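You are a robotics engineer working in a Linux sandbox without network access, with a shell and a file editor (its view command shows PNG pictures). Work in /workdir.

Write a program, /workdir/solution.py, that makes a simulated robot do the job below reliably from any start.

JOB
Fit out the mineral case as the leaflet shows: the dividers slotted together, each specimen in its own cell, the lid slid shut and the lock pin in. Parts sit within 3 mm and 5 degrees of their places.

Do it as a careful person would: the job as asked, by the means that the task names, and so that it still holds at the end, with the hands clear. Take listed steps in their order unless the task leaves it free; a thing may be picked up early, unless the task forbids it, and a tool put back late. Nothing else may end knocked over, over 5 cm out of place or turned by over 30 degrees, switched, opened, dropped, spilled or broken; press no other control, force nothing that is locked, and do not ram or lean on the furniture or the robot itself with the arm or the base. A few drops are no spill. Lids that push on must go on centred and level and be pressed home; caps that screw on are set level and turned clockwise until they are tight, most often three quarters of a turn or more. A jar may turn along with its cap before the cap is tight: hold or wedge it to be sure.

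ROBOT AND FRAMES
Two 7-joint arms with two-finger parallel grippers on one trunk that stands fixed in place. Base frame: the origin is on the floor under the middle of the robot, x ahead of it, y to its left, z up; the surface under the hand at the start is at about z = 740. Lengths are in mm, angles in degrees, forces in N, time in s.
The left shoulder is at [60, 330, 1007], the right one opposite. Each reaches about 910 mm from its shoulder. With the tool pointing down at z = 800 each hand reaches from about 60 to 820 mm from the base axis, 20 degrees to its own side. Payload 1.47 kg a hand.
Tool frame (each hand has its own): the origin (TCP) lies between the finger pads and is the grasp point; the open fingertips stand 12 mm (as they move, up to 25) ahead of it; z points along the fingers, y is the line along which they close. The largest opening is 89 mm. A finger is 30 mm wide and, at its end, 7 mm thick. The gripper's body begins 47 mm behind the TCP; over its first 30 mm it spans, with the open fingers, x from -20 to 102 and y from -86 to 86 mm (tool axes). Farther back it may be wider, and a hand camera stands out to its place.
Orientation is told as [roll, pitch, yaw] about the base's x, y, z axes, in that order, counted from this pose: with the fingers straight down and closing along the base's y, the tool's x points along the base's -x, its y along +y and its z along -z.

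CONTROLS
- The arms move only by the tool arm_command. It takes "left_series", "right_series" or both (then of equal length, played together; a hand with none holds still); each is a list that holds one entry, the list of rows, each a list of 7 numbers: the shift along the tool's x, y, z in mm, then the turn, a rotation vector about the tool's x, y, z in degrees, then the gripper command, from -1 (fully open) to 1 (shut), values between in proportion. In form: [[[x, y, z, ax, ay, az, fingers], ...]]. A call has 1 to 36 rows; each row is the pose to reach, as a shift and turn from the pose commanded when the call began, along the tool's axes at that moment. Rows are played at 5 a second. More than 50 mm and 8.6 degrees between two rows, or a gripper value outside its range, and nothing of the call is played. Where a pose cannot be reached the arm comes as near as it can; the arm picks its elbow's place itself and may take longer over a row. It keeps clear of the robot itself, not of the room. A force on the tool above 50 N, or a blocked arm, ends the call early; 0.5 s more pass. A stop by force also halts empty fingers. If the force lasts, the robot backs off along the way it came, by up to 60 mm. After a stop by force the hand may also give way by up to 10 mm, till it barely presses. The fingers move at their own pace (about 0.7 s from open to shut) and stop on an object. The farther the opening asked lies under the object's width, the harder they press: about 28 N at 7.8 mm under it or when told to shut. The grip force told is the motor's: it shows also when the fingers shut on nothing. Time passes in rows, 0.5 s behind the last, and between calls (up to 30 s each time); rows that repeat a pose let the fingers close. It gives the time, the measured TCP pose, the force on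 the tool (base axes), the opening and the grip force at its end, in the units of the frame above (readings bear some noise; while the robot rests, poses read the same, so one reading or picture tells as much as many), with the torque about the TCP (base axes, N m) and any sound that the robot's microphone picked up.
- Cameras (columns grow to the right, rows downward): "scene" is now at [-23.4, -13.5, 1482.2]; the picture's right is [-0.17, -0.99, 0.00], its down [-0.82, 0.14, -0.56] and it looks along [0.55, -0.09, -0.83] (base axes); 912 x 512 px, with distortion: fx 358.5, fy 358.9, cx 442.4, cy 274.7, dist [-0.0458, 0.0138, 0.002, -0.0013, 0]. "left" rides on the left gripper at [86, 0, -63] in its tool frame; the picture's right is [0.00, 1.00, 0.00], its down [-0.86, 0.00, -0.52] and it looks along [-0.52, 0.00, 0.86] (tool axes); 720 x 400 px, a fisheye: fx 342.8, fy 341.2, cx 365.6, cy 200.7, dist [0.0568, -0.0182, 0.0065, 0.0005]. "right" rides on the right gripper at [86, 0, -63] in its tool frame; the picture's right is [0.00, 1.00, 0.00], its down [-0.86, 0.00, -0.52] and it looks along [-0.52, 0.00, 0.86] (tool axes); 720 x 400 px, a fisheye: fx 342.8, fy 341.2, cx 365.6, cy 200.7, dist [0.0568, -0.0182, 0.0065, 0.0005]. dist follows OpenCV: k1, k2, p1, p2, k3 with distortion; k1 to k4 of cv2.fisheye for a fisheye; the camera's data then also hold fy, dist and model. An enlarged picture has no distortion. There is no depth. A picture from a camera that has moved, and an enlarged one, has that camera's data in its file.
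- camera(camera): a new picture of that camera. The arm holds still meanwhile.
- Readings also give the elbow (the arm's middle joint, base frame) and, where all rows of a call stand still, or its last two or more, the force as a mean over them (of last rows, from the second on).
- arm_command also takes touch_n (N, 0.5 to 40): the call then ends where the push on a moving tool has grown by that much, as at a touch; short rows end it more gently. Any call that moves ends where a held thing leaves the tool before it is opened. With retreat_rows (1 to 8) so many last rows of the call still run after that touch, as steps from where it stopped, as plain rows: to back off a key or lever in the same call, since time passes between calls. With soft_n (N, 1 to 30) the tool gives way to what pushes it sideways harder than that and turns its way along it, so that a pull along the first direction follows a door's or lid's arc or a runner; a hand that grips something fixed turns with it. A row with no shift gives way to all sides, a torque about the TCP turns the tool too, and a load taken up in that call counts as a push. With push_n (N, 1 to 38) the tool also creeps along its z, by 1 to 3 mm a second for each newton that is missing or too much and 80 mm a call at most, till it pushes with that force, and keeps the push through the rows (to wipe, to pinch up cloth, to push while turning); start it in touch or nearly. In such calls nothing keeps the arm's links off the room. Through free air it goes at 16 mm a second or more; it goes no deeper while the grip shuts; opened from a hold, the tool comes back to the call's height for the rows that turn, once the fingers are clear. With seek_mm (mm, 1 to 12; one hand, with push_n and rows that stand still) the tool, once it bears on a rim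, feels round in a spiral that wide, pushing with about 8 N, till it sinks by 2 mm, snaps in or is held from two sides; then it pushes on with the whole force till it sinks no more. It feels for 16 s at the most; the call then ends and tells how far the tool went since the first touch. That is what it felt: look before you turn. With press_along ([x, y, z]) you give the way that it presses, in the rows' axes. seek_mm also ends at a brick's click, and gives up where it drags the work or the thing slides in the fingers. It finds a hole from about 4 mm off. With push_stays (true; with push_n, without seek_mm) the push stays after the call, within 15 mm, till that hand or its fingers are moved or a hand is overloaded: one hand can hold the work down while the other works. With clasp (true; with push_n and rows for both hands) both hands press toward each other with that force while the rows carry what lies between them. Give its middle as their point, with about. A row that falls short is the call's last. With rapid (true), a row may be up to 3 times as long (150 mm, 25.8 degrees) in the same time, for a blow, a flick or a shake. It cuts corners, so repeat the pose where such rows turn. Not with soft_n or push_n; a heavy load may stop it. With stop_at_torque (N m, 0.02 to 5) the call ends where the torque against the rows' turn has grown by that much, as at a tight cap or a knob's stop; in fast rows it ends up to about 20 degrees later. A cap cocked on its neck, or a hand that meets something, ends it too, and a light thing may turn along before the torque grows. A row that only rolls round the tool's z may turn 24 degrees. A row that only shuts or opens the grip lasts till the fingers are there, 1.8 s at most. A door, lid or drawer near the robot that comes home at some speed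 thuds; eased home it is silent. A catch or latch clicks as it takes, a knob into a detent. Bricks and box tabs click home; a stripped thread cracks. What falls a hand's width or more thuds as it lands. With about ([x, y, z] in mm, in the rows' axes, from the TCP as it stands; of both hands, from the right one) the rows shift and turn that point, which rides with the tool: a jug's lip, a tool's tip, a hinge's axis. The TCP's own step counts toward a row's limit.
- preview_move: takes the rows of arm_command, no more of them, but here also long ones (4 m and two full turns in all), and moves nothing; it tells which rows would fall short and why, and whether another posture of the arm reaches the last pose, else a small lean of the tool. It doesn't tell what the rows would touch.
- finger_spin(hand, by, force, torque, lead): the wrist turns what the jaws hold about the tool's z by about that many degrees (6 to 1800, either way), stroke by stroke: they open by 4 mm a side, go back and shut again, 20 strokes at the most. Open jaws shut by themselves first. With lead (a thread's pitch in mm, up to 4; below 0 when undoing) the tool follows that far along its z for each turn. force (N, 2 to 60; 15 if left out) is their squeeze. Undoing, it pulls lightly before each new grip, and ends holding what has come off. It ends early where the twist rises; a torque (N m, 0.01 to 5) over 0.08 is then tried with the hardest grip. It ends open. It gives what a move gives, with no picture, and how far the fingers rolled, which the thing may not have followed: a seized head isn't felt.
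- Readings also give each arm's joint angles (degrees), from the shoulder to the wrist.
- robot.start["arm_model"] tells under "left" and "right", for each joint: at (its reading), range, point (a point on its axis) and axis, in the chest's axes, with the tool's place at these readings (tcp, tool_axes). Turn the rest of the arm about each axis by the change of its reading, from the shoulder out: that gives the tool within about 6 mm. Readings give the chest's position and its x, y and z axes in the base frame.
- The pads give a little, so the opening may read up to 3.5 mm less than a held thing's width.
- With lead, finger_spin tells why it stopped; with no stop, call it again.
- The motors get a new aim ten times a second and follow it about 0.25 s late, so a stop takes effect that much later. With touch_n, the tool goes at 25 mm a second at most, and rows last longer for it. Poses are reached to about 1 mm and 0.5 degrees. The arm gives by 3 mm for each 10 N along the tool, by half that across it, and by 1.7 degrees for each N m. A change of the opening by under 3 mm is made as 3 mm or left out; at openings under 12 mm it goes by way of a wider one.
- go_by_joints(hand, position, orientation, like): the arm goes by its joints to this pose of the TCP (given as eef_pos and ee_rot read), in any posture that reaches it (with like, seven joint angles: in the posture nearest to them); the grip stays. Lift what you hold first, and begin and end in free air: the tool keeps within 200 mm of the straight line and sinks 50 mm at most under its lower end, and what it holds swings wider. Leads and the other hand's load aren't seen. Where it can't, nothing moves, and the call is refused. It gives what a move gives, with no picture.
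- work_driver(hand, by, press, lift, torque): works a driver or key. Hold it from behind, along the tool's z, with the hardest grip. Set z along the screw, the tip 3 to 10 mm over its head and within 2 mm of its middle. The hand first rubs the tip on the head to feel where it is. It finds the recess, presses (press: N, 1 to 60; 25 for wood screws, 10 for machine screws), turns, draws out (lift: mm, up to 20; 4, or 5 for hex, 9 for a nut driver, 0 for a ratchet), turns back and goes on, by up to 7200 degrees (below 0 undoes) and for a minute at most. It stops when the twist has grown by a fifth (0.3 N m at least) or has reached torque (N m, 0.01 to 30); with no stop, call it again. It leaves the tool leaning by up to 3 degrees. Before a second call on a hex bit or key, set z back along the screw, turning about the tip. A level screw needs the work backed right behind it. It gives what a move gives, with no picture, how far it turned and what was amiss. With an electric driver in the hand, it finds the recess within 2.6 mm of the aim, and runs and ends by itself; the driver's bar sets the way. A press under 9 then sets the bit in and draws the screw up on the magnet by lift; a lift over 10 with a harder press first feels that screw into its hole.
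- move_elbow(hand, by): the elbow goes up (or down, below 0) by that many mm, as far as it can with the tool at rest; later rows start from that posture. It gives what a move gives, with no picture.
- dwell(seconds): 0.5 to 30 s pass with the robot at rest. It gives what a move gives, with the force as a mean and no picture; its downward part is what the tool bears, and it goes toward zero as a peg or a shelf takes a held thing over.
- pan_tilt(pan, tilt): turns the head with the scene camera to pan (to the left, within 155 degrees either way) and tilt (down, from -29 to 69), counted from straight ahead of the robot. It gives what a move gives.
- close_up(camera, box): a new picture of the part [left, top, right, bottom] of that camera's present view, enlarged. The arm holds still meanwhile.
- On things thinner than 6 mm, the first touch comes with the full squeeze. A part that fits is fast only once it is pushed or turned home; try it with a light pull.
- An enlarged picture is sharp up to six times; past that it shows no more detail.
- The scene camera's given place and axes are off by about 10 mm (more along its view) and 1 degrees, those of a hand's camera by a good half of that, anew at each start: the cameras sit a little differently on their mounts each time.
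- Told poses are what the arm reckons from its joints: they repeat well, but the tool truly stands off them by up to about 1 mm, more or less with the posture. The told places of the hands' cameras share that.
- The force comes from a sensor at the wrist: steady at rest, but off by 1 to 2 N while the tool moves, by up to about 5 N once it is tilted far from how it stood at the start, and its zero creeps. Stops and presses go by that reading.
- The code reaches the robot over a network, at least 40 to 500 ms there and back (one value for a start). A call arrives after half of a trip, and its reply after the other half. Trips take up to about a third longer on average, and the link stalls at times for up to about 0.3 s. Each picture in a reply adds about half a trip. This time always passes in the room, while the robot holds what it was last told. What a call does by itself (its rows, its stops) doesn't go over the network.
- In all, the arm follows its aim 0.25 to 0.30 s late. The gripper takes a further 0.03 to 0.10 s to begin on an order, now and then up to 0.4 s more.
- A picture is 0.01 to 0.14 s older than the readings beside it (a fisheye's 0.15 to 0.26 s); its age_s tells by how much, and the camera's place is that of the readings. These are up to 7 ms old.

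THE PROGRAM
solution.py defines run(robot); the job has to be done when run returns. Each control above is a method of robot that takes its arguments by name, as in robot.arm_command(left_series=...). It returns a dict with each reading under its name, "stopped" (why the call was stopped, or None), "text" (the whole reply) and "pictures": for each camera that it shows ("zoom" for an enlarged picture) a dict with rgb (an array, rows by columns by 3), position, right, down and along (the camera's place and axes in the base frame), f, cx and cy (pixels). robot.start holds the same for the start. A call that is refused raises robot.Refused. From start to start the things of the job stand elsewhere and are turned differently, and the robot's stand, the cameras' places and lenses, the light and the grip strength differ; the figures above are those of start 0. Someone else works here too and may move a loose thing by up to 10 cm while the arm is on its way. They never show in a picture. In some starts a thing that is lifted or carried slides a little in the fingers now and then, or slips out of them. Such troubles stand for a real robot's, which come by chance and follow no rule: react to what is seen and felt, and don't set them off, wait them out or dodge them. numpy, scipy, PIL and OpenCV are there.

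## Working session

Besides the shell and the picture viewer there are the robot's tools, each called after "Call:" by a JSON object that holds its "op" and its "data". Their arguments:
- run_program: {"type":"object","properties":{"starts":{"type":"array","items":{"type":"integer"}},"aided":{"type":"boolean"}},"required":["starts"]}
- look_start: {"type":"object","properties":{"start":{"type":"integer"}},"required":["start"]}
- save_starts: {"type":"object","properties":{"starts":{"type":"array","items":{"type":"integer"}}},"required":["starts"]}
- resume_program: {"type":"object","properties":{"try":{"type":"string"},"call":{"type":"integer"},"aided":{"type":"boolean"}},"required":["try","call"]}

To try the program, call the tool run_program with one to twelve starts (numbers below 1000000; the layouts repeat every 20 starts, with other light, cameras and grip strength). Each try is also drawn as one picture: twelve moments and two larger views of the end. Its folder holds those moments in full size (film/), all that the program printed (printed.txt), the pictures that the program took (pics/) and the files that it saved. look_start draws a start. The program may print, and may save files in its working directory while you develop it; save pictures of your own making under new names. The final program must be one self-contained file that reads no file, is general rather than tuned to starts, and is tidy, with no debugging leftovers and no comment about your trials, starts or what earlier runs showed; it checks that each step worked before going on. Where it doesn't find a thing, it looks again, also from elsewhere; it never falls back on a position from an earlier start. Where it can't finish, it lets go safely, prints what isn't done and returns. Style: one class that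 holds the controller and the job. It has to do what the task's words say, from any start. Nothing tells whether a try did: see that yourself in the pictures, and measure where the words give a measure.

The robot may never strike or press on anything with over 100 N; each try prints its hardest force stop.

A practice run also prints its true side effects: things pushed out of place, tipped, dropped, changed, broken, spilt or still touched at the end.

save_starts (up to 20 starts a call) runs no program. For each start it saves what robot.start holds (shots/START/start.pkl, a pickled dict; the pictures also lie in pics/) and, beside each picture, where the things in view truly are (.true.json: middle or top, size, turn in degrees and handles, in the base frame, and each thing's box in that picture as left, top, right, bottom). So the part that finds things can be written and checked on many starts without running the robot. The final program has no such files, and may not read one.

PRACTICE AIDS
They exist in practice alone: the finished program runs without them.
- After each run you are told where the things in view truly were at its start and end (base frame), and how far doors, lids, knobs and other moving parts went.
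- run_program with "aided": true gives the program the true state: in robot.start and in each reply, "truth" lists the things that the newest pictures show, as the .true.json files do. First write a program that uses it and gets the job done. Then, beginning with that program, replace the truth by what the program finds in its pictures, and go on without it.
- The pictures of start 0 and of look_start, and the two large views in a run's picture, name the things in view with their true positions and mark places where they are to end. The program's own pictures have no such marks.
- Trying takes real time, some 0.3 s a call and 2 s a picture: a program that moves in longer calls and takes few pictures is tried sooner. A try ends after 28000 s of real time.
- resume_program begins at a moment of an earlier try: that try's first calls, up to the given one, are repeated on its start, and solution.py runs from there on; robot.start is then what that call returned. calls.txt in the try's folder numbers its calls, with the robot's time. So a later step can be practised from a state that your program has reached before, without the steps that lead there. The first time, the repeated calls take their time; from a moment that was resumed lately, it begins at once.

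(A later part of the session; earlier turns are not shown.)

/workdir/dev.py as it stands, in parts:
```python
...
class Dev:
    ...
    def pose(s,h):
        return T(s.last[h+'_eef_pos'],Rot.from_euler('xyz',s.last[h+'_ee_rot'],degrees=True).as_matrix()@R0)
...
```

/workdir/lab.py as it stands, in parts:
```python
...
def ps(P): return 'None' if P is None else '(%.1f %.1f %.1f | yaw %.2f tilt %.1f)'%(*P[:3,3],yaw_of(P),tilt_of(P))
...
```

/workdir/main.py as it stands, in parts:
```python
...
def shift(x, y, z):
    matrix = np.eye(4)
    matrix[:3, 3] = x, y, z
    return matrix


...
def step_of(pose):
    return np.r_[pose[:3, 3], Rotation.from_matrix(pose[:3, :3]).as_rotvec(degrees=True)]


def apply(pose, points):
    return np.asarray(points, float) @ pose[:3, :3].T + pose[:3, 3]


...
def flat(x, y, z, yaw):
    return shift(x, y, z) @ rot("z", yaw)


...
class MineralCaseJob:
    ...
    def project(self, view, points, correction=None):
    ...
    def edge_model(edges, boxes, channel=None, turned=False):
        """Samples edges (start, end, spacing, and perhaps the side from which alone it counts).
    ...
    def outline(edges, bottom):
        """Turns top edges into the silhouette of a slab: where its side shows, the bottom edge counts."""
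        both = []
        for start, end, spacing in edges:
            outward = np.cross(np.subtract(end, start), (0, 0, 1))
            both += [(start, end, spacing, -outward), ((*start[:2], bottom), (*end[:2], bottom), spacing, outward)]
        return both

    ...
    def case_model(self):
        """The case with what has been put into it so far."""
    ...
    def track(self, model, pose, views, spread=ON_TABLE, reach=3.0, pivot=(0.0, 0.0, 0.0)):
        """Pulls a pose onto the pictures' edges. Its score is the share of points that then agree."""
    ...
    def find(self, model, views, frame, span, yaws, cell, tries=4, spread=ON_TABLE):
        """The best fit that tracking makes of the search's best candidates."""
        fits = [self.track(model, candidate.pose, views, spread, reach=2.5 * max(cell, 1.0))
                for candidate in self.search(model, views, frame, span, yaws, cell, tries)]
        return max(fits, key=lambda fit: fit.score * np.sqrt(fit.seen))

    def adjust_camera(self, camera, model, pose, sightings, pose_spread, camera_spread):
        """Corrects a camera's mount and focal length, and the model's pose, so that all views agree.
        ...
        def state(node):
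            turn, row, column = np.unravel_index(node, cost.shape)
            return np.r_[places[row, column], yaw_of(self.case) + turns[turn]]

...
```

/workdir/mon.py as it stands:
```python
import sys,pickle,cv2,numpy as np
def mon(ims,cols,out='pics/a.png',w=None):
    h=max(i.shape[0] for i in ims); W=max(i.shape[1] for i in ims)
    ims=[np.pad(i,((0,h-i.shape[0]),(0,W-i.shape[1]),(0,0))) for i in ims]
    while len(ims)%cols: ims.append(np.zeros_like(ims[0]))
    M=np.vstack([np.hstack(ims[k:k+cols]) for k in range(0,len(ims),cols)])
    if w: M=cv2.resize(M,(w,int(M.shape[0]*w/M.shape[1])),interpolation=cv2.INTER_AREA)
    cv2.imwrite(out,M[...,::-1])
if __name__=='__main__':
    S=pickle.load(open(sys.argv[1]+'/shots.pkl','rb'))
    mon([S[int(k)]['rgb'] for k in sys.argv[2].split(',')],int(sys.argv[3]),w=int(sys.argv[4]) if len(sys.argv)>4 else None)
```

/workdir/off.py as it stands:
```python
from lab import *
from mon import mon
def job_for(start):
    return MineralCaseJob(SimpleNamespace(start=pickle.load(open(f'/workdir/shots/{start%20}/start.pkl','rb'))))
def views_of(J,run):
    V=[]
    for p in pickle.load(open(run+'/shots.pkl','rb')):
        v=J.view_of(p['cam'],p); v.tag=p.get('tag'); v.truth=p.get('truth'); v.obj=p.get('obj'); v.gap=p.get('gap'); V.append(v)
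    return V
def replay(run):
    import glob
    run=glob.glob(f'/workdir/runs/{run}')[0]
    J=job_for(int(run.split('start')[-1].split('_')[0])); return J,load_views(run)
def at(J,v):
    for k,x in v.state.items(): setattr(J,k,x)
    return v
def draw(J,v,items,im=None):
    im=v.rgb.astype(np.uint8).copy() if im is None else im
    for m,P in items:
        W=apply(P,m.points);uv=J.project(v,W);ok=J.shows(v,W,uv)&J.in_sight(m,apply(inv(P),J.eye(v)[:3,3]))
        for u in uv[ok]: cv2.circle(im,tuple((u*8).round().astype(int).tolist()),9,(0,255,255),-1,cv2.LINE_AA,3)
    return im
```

View /workdir/pics/a.png

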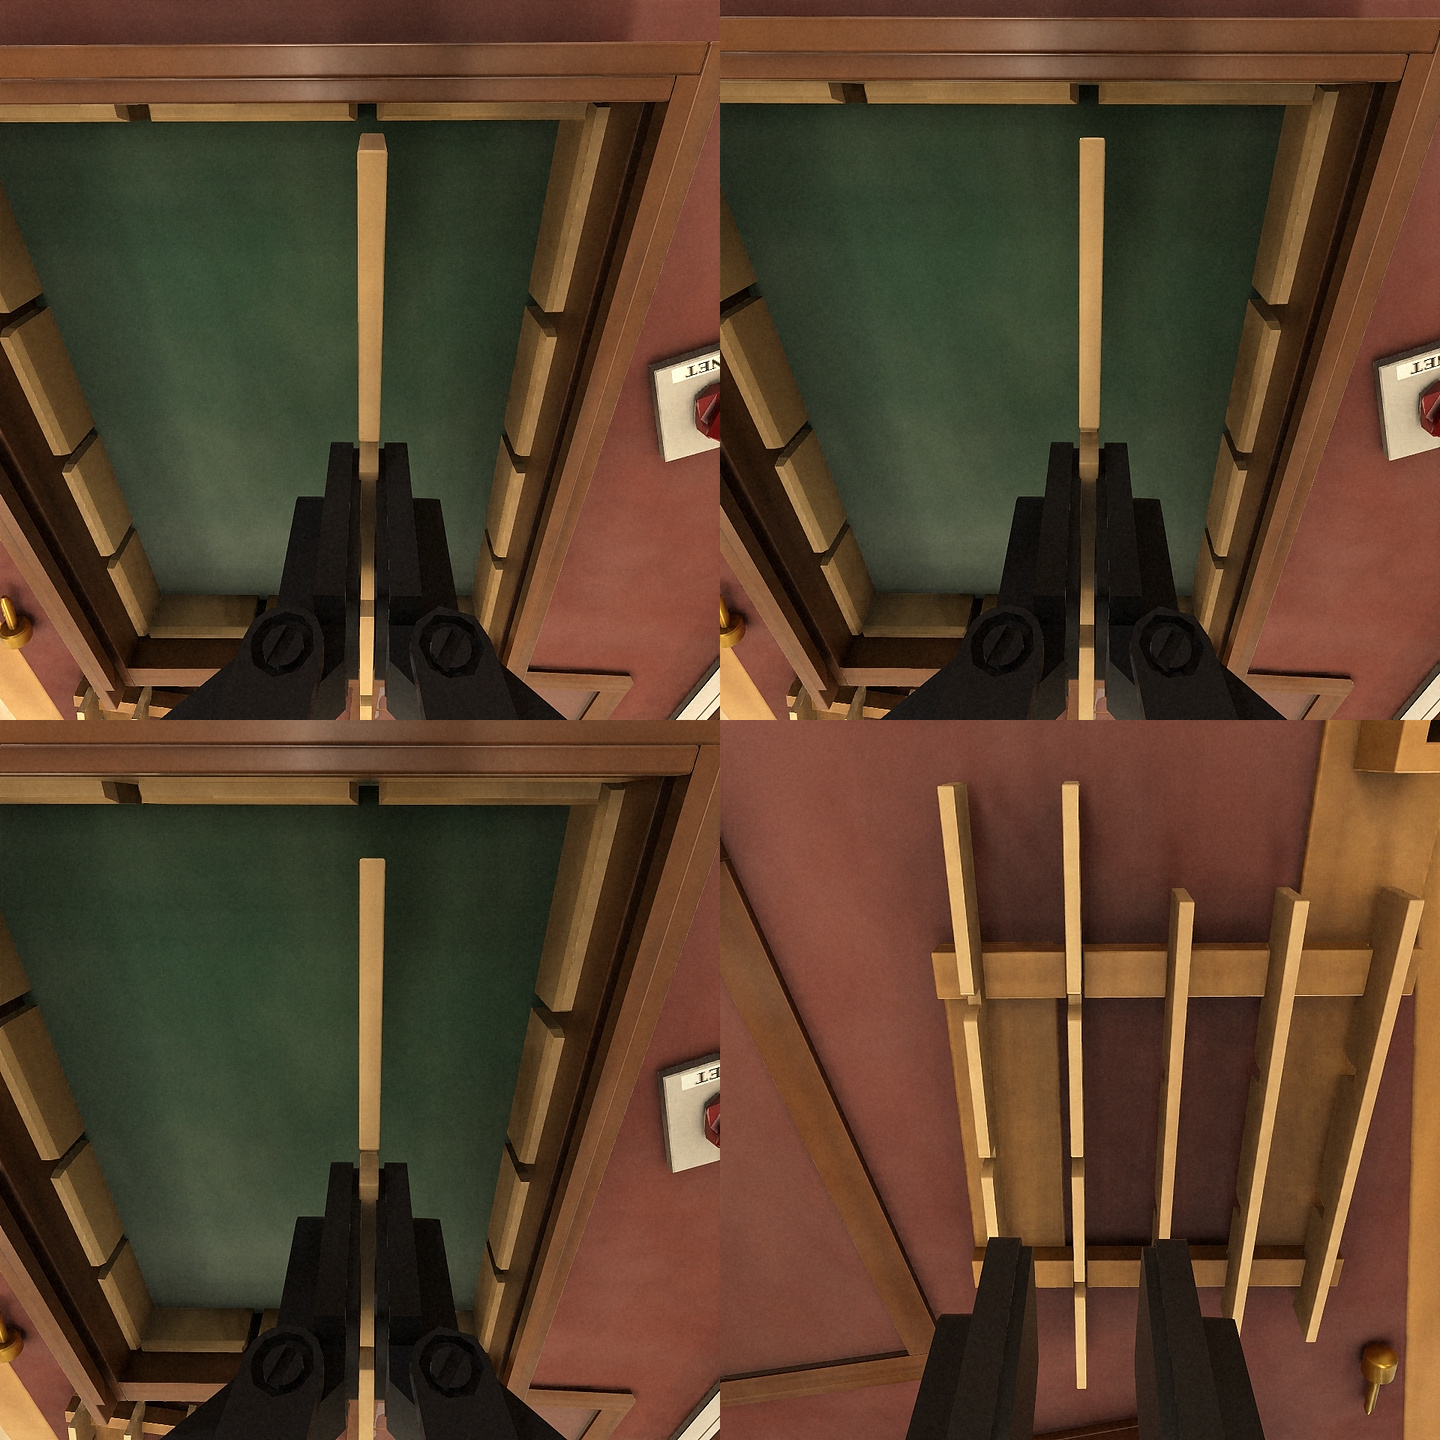

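```bash
cd /workdir && cat > t11.py <<'E'
from off import *
J,V=replay('018_start8')
for n in (50,57,63,69):
    v=at(J,V[n]); print(n,ps(v.tool))
    for a in v.truth:
        if 'divider' in a['name'] or 'case' in a['name']: print('  ',{k:x for k,x in a.items() if k!='box'}, apply(inv(v.tool),a['centre']).round(1))
E
time python3 t11.py
```

```text
50 (467.6 -480.1 887.3 | yaw 76.33 tilt 0.4)
   {'name': 'mineral case', 'centre': [536.0, -159.0, 765.0], 'size': [245.0, 184.0, 51.0], 'yaw': -87.0, 'tilt': 0, 'foot_top_z': [740.0, 791.0]} [-328.6    8.8  121.2]
   {'name': 'short divider', 'centre': [390.0, -427.0, 757.0], 'size': [164.0, 4.0, 20.0], 'yaw': -103.0, 'tilt': 0, 'foot_top_z': [747.0, 767.0]} [-33.7  87.3 130.6]
   {'name': 'short divider', 'centre': [419.0, -434.0, 757.0], 'size': [164.0, 4.0, 20.0], 'yaw': -103.0, 'tilt': 0, 'foot_top_z': [747.0, 767.0]} [-33.7  57.5 130.5]
   {'name': 'short divider', 'centre': [448.0, -441.0, 757.0], 'size': [164.0, 4.0, 20.0], 'yaw': -103.0, 'tilt': 0, 'foot_top_z': [747.0, 767.0]} [-33.8  27.6 130.3]
   {'name': 'long divider', 'centre': [477.0, -447.0, 757.0], 'size': [218.0, 4.0, 20.0], 'yaw': -103.0, 'tilt': 0, 'foot_top_z': [747.0, 767.0]} [-34.8  -1.9 130.2]
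   {'name': 'long divider', 'centre': [507.0, -454.0, 757.0], 'size': [218.0, 4.0, 20.0], 'yaw': -103.0, 'tilt': 0, 'foot_top_z': [747.0, 767.0]} [-35.1 -32.8 130. ]
57 (561.0 -124.6 831.8 | yaw -88.14 tilt 0.2)
   {'name': 'mineral case', 'centre': [536.0, -159.0, 765.0], 'size': [245.0, 184.0, 51.0], 'yaw': -87.0, 'tilt': 0, 'foot_top_z': [740.0, 791.0]} [-33.6 -26.2  66.7]
   {'name': 'short divider', 'centre': [389.0, -427.0, 757.0], 'size': [164.0, 4.0, 20.0], 'yaw': -103.0, 'tilt': 0, 'foot_top_z': [747.0, 767.0]} [-296.7 -181.9   74.2]
   {'name': 'short divider', 'centre': [418.0, -434.0, 757.0], 'size': [164.0, 4.0, 20.0], 'yaw': -103.0, 'tilt': 0, 'foot_top_z': [747.0, 767.0]} [-304.6 -153.1   74.2]
   {'name': 'short divider', 'centre': [447.0, -441.0, 757.0], 'size': [164.0, 4.0, 20.0], 'yaw': -103.0, 'tilt': 0, 'foot_top_z': [747.0, 767.0]} [-312.5 -124.3   74.3]
   {'name': 'long divider', 'centre': [563.0, -158.0, 808.0], 'size': [218.0, 4.0, 20.0], 'yaw': 92.0, 'tilt': 2, 'foot_top_z': [795.0, 822.0]} [-33.4   0.9  23.8]
   {'name': 'long divider', 'centre': [506.0, -454.0, 757.0], 'size': [218.0, 4.0, 20.0], 'yaw': -103.0, 'tilt': 0, 'foot_top_z': [747.0, 767.0]} [-327.5  -65.8   74.5]
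63 (561.3 -128.4 830.2 | yaw -87.75 tilt 0.2)
   {'name': 'mineral case', 'centre': [536.0, -159.0, 765.0], 'size': [245.0, 184.0, 51.0], 'yaw': -87.0, 'tilt': 0, 'foot_top_z': [740.0, 791.0]} [-29.9 -26.4  65.1]
   {'name': 'short divider', 'centre': [389.0, -427.0, 757.0], 'size': [164.0, 4.0, 20.0], 'yaw': -103.0, 'tilt': 0, 'foot_top_z': [747.0, 767.0]} [-292.  -183.8   72. ]
   {'name': 'short divider', 'centre': [418.0, -434.0, 757.0], 'size': [164.0, 4.0, 20.0], 'yaw': -103.0, 'tilt': 0, 'foot_top_z': [747.0, 767.0]} [-300.1 -155.1   71.9]
   {'name': 'short divider', 'centre': [447.0, -441.0, 757.0], 'size': [164.0, 4.0, 20.0], 'yaw': -103.0, 'tilt': 0, 'foot_top_z': [747.0, 767.0]} [-308.2 -126.4   71.9]
   {'name': 'long divider', 'centre': [563.0, -161.0, 815.0], 'size': [218.0, 4.0, 20.0], 'yaw': 92.0, 'tilt': 9, 'foot_top_z': [789.0, 842.0]} [-32.7   0.5  15.1]
   {'name': 'long divider', 'centre': [506.0, -454.0, 757.0], 'size': [218.0, 4.0, 20.0], 'yaw': -103.0, 'tilt': 0, 'foot_top_z': [747.0, 767.0]} [-323.5  -68.    71.8]
69 (561.2 -132.0 829.9 | yaw -87.80 tilt 0.0)
   {'name': 'mineral case', 'centre': [536.0, -159.0, 765.0], 'size': [245.0, 184.0, 51.0], 'yaw': -87.0, 'tilt': 0, 'foot_top_z': [740.0, 791.0]} [-26.  -26.3  64.9]
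   {'name': 'short divider', 'centre': [389.0, -427.0, 757.0], 'size': [164.0, 4.0, 20.0], 'yaw': -103.0, 'tilt': 0, 'foot_top_z': [747.0, 767.0]} [-288.2 -183.5   72.9]
   {'name': 'short divider', 'centre': [418.0, -434.0, 757.0], 'size': [164.0, 4.0, 20.0], 'yaw': -103.0, 'tilt': 0, 'foot_top_z': [747.0, 767.0]} [-296.3 -154.8   72.9]
   {'name': 'short divider', 'centre': [447.0, -441.0, 757.0], 'size': [164.0, 4.0, 20.0], 'yaw': -103.0, 'tilt': 0, 'foot_top_z': [747.0, 767.0]} [-304.4 -126.1   73. ]
   {'name': 'long divider', 'centre': [563.0, -165.0, 816.0], 'size': [218.0, 4.0, 20.0], 'yaw': 92.0, 'tilt': 9, 'foot_top_z': [788.0, 843.0]} [-33.1   0.5  13.9]
   {'name': 'long divider', 'centre': [506.0, -454.0, 757.0], 'size': [218.0, 4.0, 20.0], 'yaw': -103.0, 'tilt': 0, 'foot_top_z': [747.0, 767.0]} [-319.7  -67.6   73. ]
real	0m0.579s
user	0m0.698s
sys	0m0.075s
```

```bash
cd /workdir && cat > t11.py <<'E'
from off import *
J,V=replay('018_start8')
v=at(J,V[57]); half=109
P=v.tool@inv(DIVIDER_GRIP['long'])
print(J.correction, v.focal,v.centre)
for x,z in((-109,0),(-109,20),(-112.4,0),(-58,20),(-50,20)): print(x,z,J.project(v,apply(P,[(x,-2,z),(x,2,z)])).ravel())
im=v.rgb.astype(np.uint8).copy()
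im=draw(J,v,[(J.models['long'],P),(J.case_model(),J.case)])
mon([cv2.resize(im[60:500,220:520],None,fx=2.5,fy=2.5,interpolation=cv2.INTER_CUBIC)],1)
E
time python3 t11.py
```

```text
{'scene': array([-8.65,  9.75, 10.62, -0.19,  0.66,  0.7 , -0.03]), 'left': array([ 6.89, -3.27, -4.44, -0.19,  0.07,  0.51,  0.73]), 'right': array([ 3.17,  1.2 ,  4.89, -0.76, -0.49, -0.4 ,  0.23])} [465.4 465.4] [367.9 379.5]
-109 0 [343.67 140.14 366.77 140.2 ]
-109 20 [335.62 153.61 364.87 153.69]
-112.4 0 [343.15 117.65 366.77 117.7 ]
-58 20 [344.83 443.4  365.4  443.57]
-50 20 [345.81 473.94 365.46 474.11]
real	0m0.701s
user	0m0.756s
sys	0m0.095s
```

View /workdir/pics/a.png

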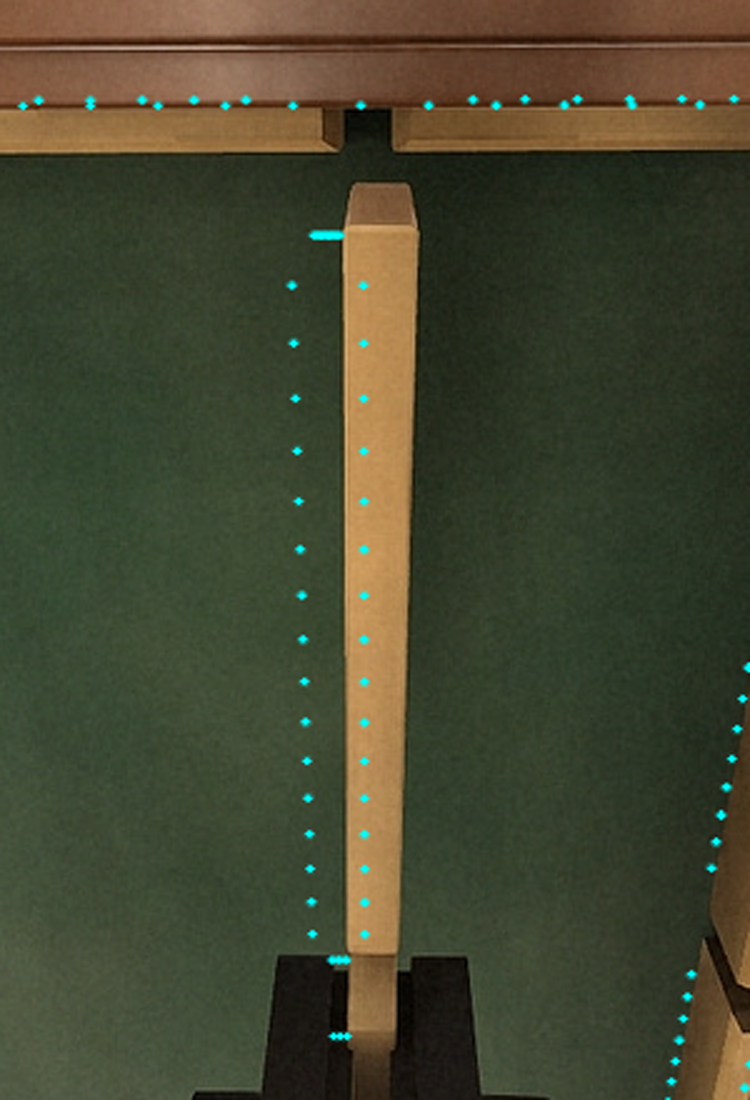

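```bash
cd /workdir && sed -n '14,62p' runs/018_start8/log.txt | grep -v '^#' | cut -c1-200; cat > t11.py <<'E'
from off import *
J,V=replay('018_start8')
m=J.case_model(); C=flat(535.8,-159.3,740,-87.75)
ims=[]
for n in (14,16,18,20,22):
    v=at(J,V[n]); out=[]
    for dz in (-8,-4,0,4,8):
        f=J.find(m,[v],C@shift(0,0,dz),25.,np.arange(-2,2.1,1),1.5,4,NEARLY_LEVEL)
        f=J.track(m,f.pose,[v],(10,10,10,3,3,10),2.)
        out.append((round(float(f.score),2),dz,step_of(inv(C)@f.pose).round(1).tolist()))
    print(n,v.focal,v.centre,sorted(out)[-1])
    at(J,V[57]); ims.append(draw(J,v,[(m,C)]))
mon(ims[1:],2)
E
python3 t11.py
```

```text
   find <genexpr> (542.0 -150.3 742.7 | yaw 92.38 tilt 1.1) moved [ 5.6 12.6  2.7 -1.1  0.3 -1.6] score 0.73/549
   find <genexpr> (542.3 -157.1 742.8 | yaw -87.59 tilt 1.1) moved [  1.2 -12.8   2.8   1.   -0.4  -1.6] score 0.83/552
   find <genexpr> (542.6 -156.6 742.1 | yaw -87.99 tilt 0.9) moved [-0.5  0.3  2.1  0.9 -0.1 -0.4] score 0.89/502
   find <genexpr> (540.1 -164.9 743.0 | yaw -87.99 tilt 0.7) moved [ 8.2 -2.8  3.   0.  -0.7  0. ] score 0.82/555
   find <genexpr> (534.2 -152.8 740.8 | yaw -87.37 tilt 1.2) moved [-12.2  -5.4   0.8   0.9  -0.8   0.6] score 0.70/511
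   find <genexpr> (541.0 -155.5 742.7 | yaw -87.97 tilt 0.8) moved [ 3.   6.6  2.7  0.8 -0.2 -0.6] score 0.84/524
   camera right [ 3.17  1.2   4.89 -0.76 -0.49 -0.4   0.23] (535.8 -159.3 740.0 | yaw -87.75 tilt 0.0)
   track <genexpr> (535.7 -159.9 739.5 | yaw -87.75 tilt 0.0) moved [ 0.5 -0.2 -0.5  0.   0.  -0. ] score 0.79/549
   track <genexpr> (535.8 -159.4 740.0 | yaw -87.75 tilt 0.0) moved [ 0.1 -0.   0.   0.   0.  -0. ] score 0.87/502
   track <genexpr> (536.0 -159.4 740.1 | yaw -87.75 tilt 0.0) moved [ 0.1  0.2  0.1  0.   0.  -0. ] score 0.79/554
   track <genexpr> (537.0 -159.2 740.1 | yaw -87.75 tilt 0.0) moved [-0.1  1.2  0.1  0.   0.  -0. ] score 0.87/513
   track <genexpr> (535.5 -158.8 739.8 | yaw -87.75 tilt 0.0) moved [-0.6 -0.3 -0.2  0.   0.  -0. ] score 0.90/517
   find <genexpr> (540.0 -151.1 738.2 | yaw -87.47 tilt 0.4) moved [-8.1  4.5 -1.8  0.4 -0.   0.3] score 0.90/566
   find <genexpr> (539.8 -144.1 738.4 | yaw 92.52 tilt 0.5) moved [15.  -4.5 -1.6 -0.5 -0.   0.3] score 0.72/566
   find <genexpr> (539.2 -150.1 738.9 | yaw -87.58 tilt 0.3) moved [-1.  -0.8 -1.1  0.2  0.2 -0.1] score 0.86/566
   find <genexpr> (544.8 -159.6 738.9 | yaw -87.56 tilt 0.4) moved [ 9.7  5.2 -1.1  0.3 -0.2  0. ] score 0.88/564
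   find <genexpr> (528.8 -154.2 738.9 | yaw -87.53 tilt 0.2) moved [ -6.1 -15.8  -1.1  -0.2   0.    0. ] score 0.89/502
   find <genexpr> (538.9 -150.5 738.6 | yaw -87.56 tilt 0.4) moved [-3.3 10.2 -1.4  0.3  0.3 -0. ] score 0.86/541
   camera left [ 6.89 -3.27 -4.44 -0.19  0.07  0.51  0.73] (536.3 -158.5 740.0 | yaw -87.97 tilt 0.0)
   track <genexpr> (536.4 -158.5 740.0 | yaw -87.97 tilt 0.0) moved [ 0.   0.1 -0.   0.   0.  -0. ] score 0.91/566
   track <genexpr> (536.4 -158.5 739.8 | yaw -87.97 tilt 0.0) moved [ 0.   0.1 -0.2  0.   0.  -0. ] score 0.87/566
   track <genexpr> (536.4 -158.4 740.1 | yaw -87.97 tilt 0.0) moved [-0.   0.   0.1  0.   0.  -0. ] score 0.90/562
   track <genexpr> (536.4 -158.3 740.3 | yaw -87.97 tilt 0.0) moved [-0.2  0.1  0.3  0.   0.  -0. ] score 0.89/502
   track <genexpr> (536.3 -158.5 739.9 | yaw -87.97 tilt 0.0) moved [ 0.  -0.1 -0.1  0.   0.  -0. ] score 0.89/547
14 [368.5 368.5] [192.5 451.9] (0.81, 4, [-1.9, 6.6, 2.7, 1.1, -0.4, 0.2])
16 [403.3 403.3] [447.8 442.2] (0.86, 4, [-2.4, 6.8, 2.1, 0.9, -0.1, -0.2])
18 [337.4 337.4] [290.2 388.6] (0.81, 8, [5.8, 4.0, 3.0, -0.0, -0.7, -0.2])
20 [408.8 408.8] [300.5 407.4] (0.9, 4, [-6.7, -0.4, 2.9, 0.4, 0.7, -0.2])
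22 [273.5 273.5] [290.6 382.8] (0.85, 4, [-3.6, 5.4, 2.7, 0.8, -0.2, -0.2])
```

View /workdir/pics/a.png

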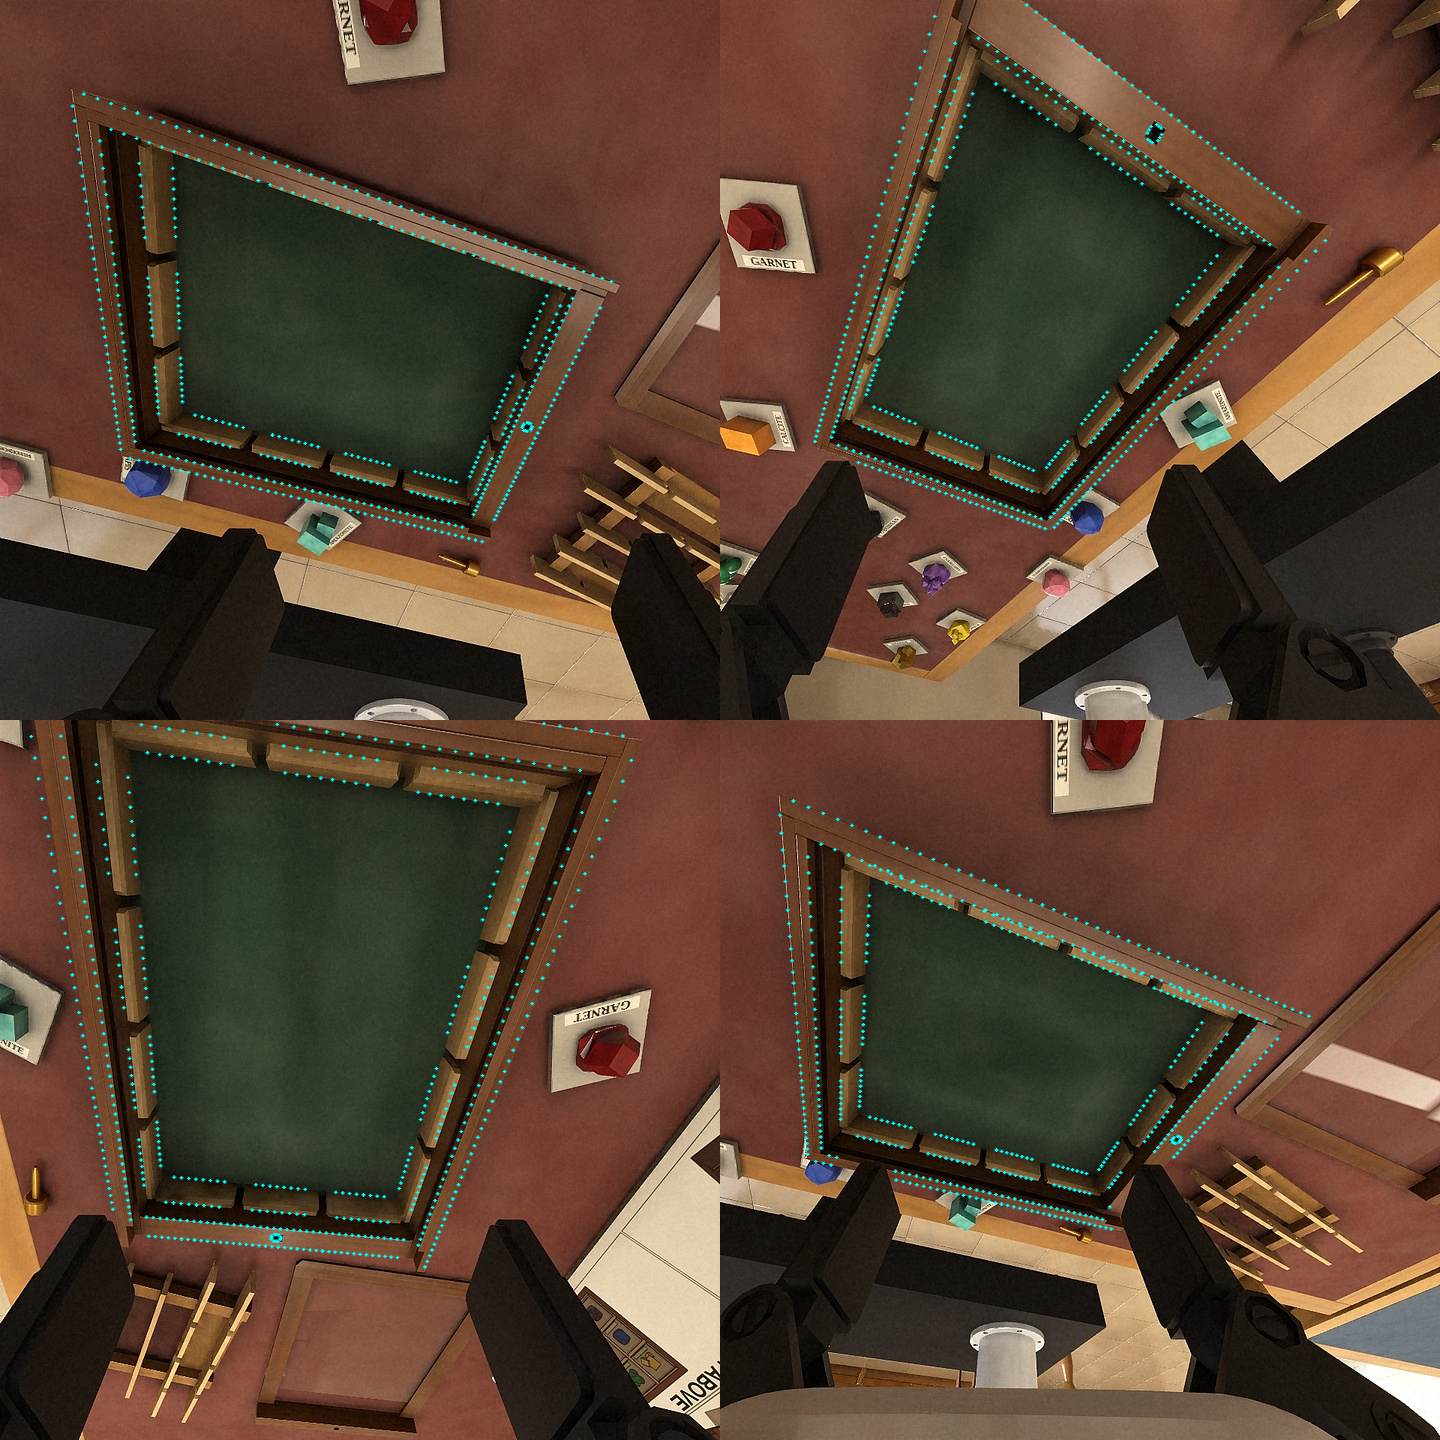

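```bash
cd /workdir && cat > t11.py <<'E'
from off import *
J,V=replay('018_start8')
m=J.case_model(); C=flat(535.8,-159.3,740,-87.75)
S=[]
for n in (14,16,18,20,22):
    v=at(J,V[n]); out=[]
    J.correction={c:np.zeros(7) for c in J.correction}
    f=max((J.find(m,[v],C@shift(0,0,dz),25.,np.arange(-2,2.1,1),1.5,4,NEARLY_LEVEL) for dz in (-4,0,4,8)),key=lambda f:f.score)
    S.append((v,f.pose)); print(n,ps(f.pose),f.score)
for it in range(3):
    C=J.adjust_camera('right',m,C,S,(30,30,0,0,0,5),(6,6,6,1,1,1,1)); print(J.correction['right'],ps(C))
    S=[(v,J.track(m,C,[v],NEARLY_LEVEL,1.5).pose) for v,_ in S]
    for v,p in S: print('   ',step_of(inv(C)@p))
v=V[57]; P=v.tool@inv(DIVIDER_GRIP['long'])
for x,z in((-109,0),(-109,20),(-58,20)): print(x,z,J.project(v,apply(P,[(x,-2,z),(x,2,z)])).ravel())
E
python3 t11.py
```

```text
14 (542.3 -157.1 742.7 | yaw -87.59 tilt 1.1) 0.8134057971014492
16 (542.5 -156.6 742.1 | yaw -87.98 tilt 0.9) 0.8685258964143426
18 (540.1 -164.9 743.0 | yaw -87.99 tilt 0.7) 0.8072072072072072
20 (535.2 -152.7 742.9 | yaw -87.97 tilt 0.8) 0.8954635108481263
22 (541.0 -155.5 742.7 | yaw -87.98 tilt 0.8) 0.8473282442748091
[ 2.53  0.01  5.4  -0.92 -0.45 -0.37 -0.19] (536.3 -158.9 740.0 | yaw -87.80 tilt 0.0)
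    [ 0.48 -0.29 -0.43 -0.01 -0.11  0.3 ]
    [-0.01 -0.19 -0.13 -0.16  0.18 -0.13]
    [ 0.84  0.32 -0.03  0.07  0.39 -0.11]
    [-0.23  0.25 -0.19 -0.05 -0.34 -0.09]
    [-0.7  -0.31 -0.37 -0.34  0.05 -0.1 ]
[ 2.47  0.03  5.48 -0.92 -0.44 -0.38 -0.22] (536.3 -159.0 740.0 | yaw -87.78 tilt 0.0)
    [ 0.46 -0.28 -0.44 -0.01 -0.12  0.3 ]
    [-0.02 -0.22 -0.15 -0.16  0.18 -0.13]
    [ 0.77  0.33 -0.06  0.07  0.39 -0.11]
    [-0.22  0.26 -0.22 -0.04 -0.34 -0.09]
    [-0.72 -0.34 -0.39 -0.34  0.03 -0.1 ]
[ 2.48  0.03  5.45 -0.92 -0.44 -0.38 -0.21] (536.3 -158.9 740.0 | yaw -87.79 tilt 0.0)
    [ 0.47 -0.29 -0.44 -0.01 -0.11  0.3 ]
    [-0.01 -0.21 -0.15 -0.16  0.17 -0.13]
    [ 0.79  0.32 -0.05  0.07  0.39 -0.11]
    [-0.22  0.26 -0.21 -0.04 -0.34 -0.09]
    [-0.72 -0.34 -0.39 -0.34  0.04 -0.1 ]
-109 0 [346.99 144.79 370.18 144.85]
-109 20 [339.91 159.75 369.33 159.84]
-58 20 [347.89 448.3  368.48 448.46]
```

```bash
cd /workdir && cat > t11.py <<'E'
from off import *
import glob
def measure(J,view,pose,kind):
    half=DIVIDER_LENGTH[kind]/2; pivot=(75-half,0,14)
    sides=J.outline([((1-half,-2,20),(49-half,-2,20),1.0),((49-half,2,20),(1-half,2,20),1.0)],0.0)
    end=J.outline([((-half,1.2,20),(-half,-1.2,20),0.1)],0.0)
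    a=J.track(J.edge_model(sides,[],channel=(0,1,0)),pose,[view],(0,5,0,0,0,0),5.0)
    b=J.track(J.edge_model(sides,[],channel=(0,1,0)),a.pose,[view],(0,5,0,0,5,0),1.5,pivot)
    c=J.track(J.edge_model(end,[],channel=(0,1,0)),b.pose,[view],(10,0,0,0,0,0),5.0)
    for f in (a,b,c): print('   ',step_of(inv(pose@shift(*pivot))@f.pose@shift(*pivot)),'%.2f'%f.score,f.seen)
J,V=replay('018_start8')
for n in (57,63,69):
    v=at(J,V[n]); print(n); measure(J,v,v.tool@inv(DIVIDER_GRIP['long']),'long')
J,V=replay('008*')
for n,v in V.items():
    if v.gap is not None and v.gap<6 and v.tool[2,3]>825:
        at(J,v); k=len(v.state['seated']); kind='long' if k<2 else 'short'
        t=[a for a in v.truth or [] if 'divider' in a['name'] and a['centre'][2]>780]
        print(n,kind,[(a['tilt'],apply(inv(v.tool),a['centre']).round(1)) for a in t],J.correction['right']); measure(J,v,v.tool@inv(DIVIDER_GRIP[kind]),kind)
E
python3 t11.py
```

```text
57
    [-0.    2.79  0.    0.   -0.   -0.  ] 1.00 96
    [ 0.    2.79  0.   -0.    0.35 -0.  ] 1.00 96
    [-1.1   2.79  0.01 -0.    0.35 -0.  ] 1.00 24
63
    [0.  2.7 0.  0.  0.  0. ] 0.84 96
    [-0.    2.77 -0.   -0.   -7.71  0.  ] 1.00 96
    [-1.12  2.77 -0.15 -0.   -7.71  0.  ] 1.00 24
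69
    [ 0.   2.7 -0.  -0.   0.  -0. ] 0.86 96
    [ 0.    2.76 -0.    0.   -7.4  -0.  ] 1.00 96
    [-1.02  2.76 -0.13  0.   -7.4  -0.  ] 1.00 24Traceback (most recent call last):
  File "/workdir/t11.py", line 18, in <module>
    t=[a for a in v.truth or [] if 'divider' in a['name'] and a['centre'][2]>780]
                  ^^^^^^^
  File "/workdir/lab.py", line 81, in __getattr__
    if k not in('rgb','tone'): raise AttributeError(k)
                               ^^^^^^^^^^^^^^^^^^^^^^^
AttributeError: truth
```

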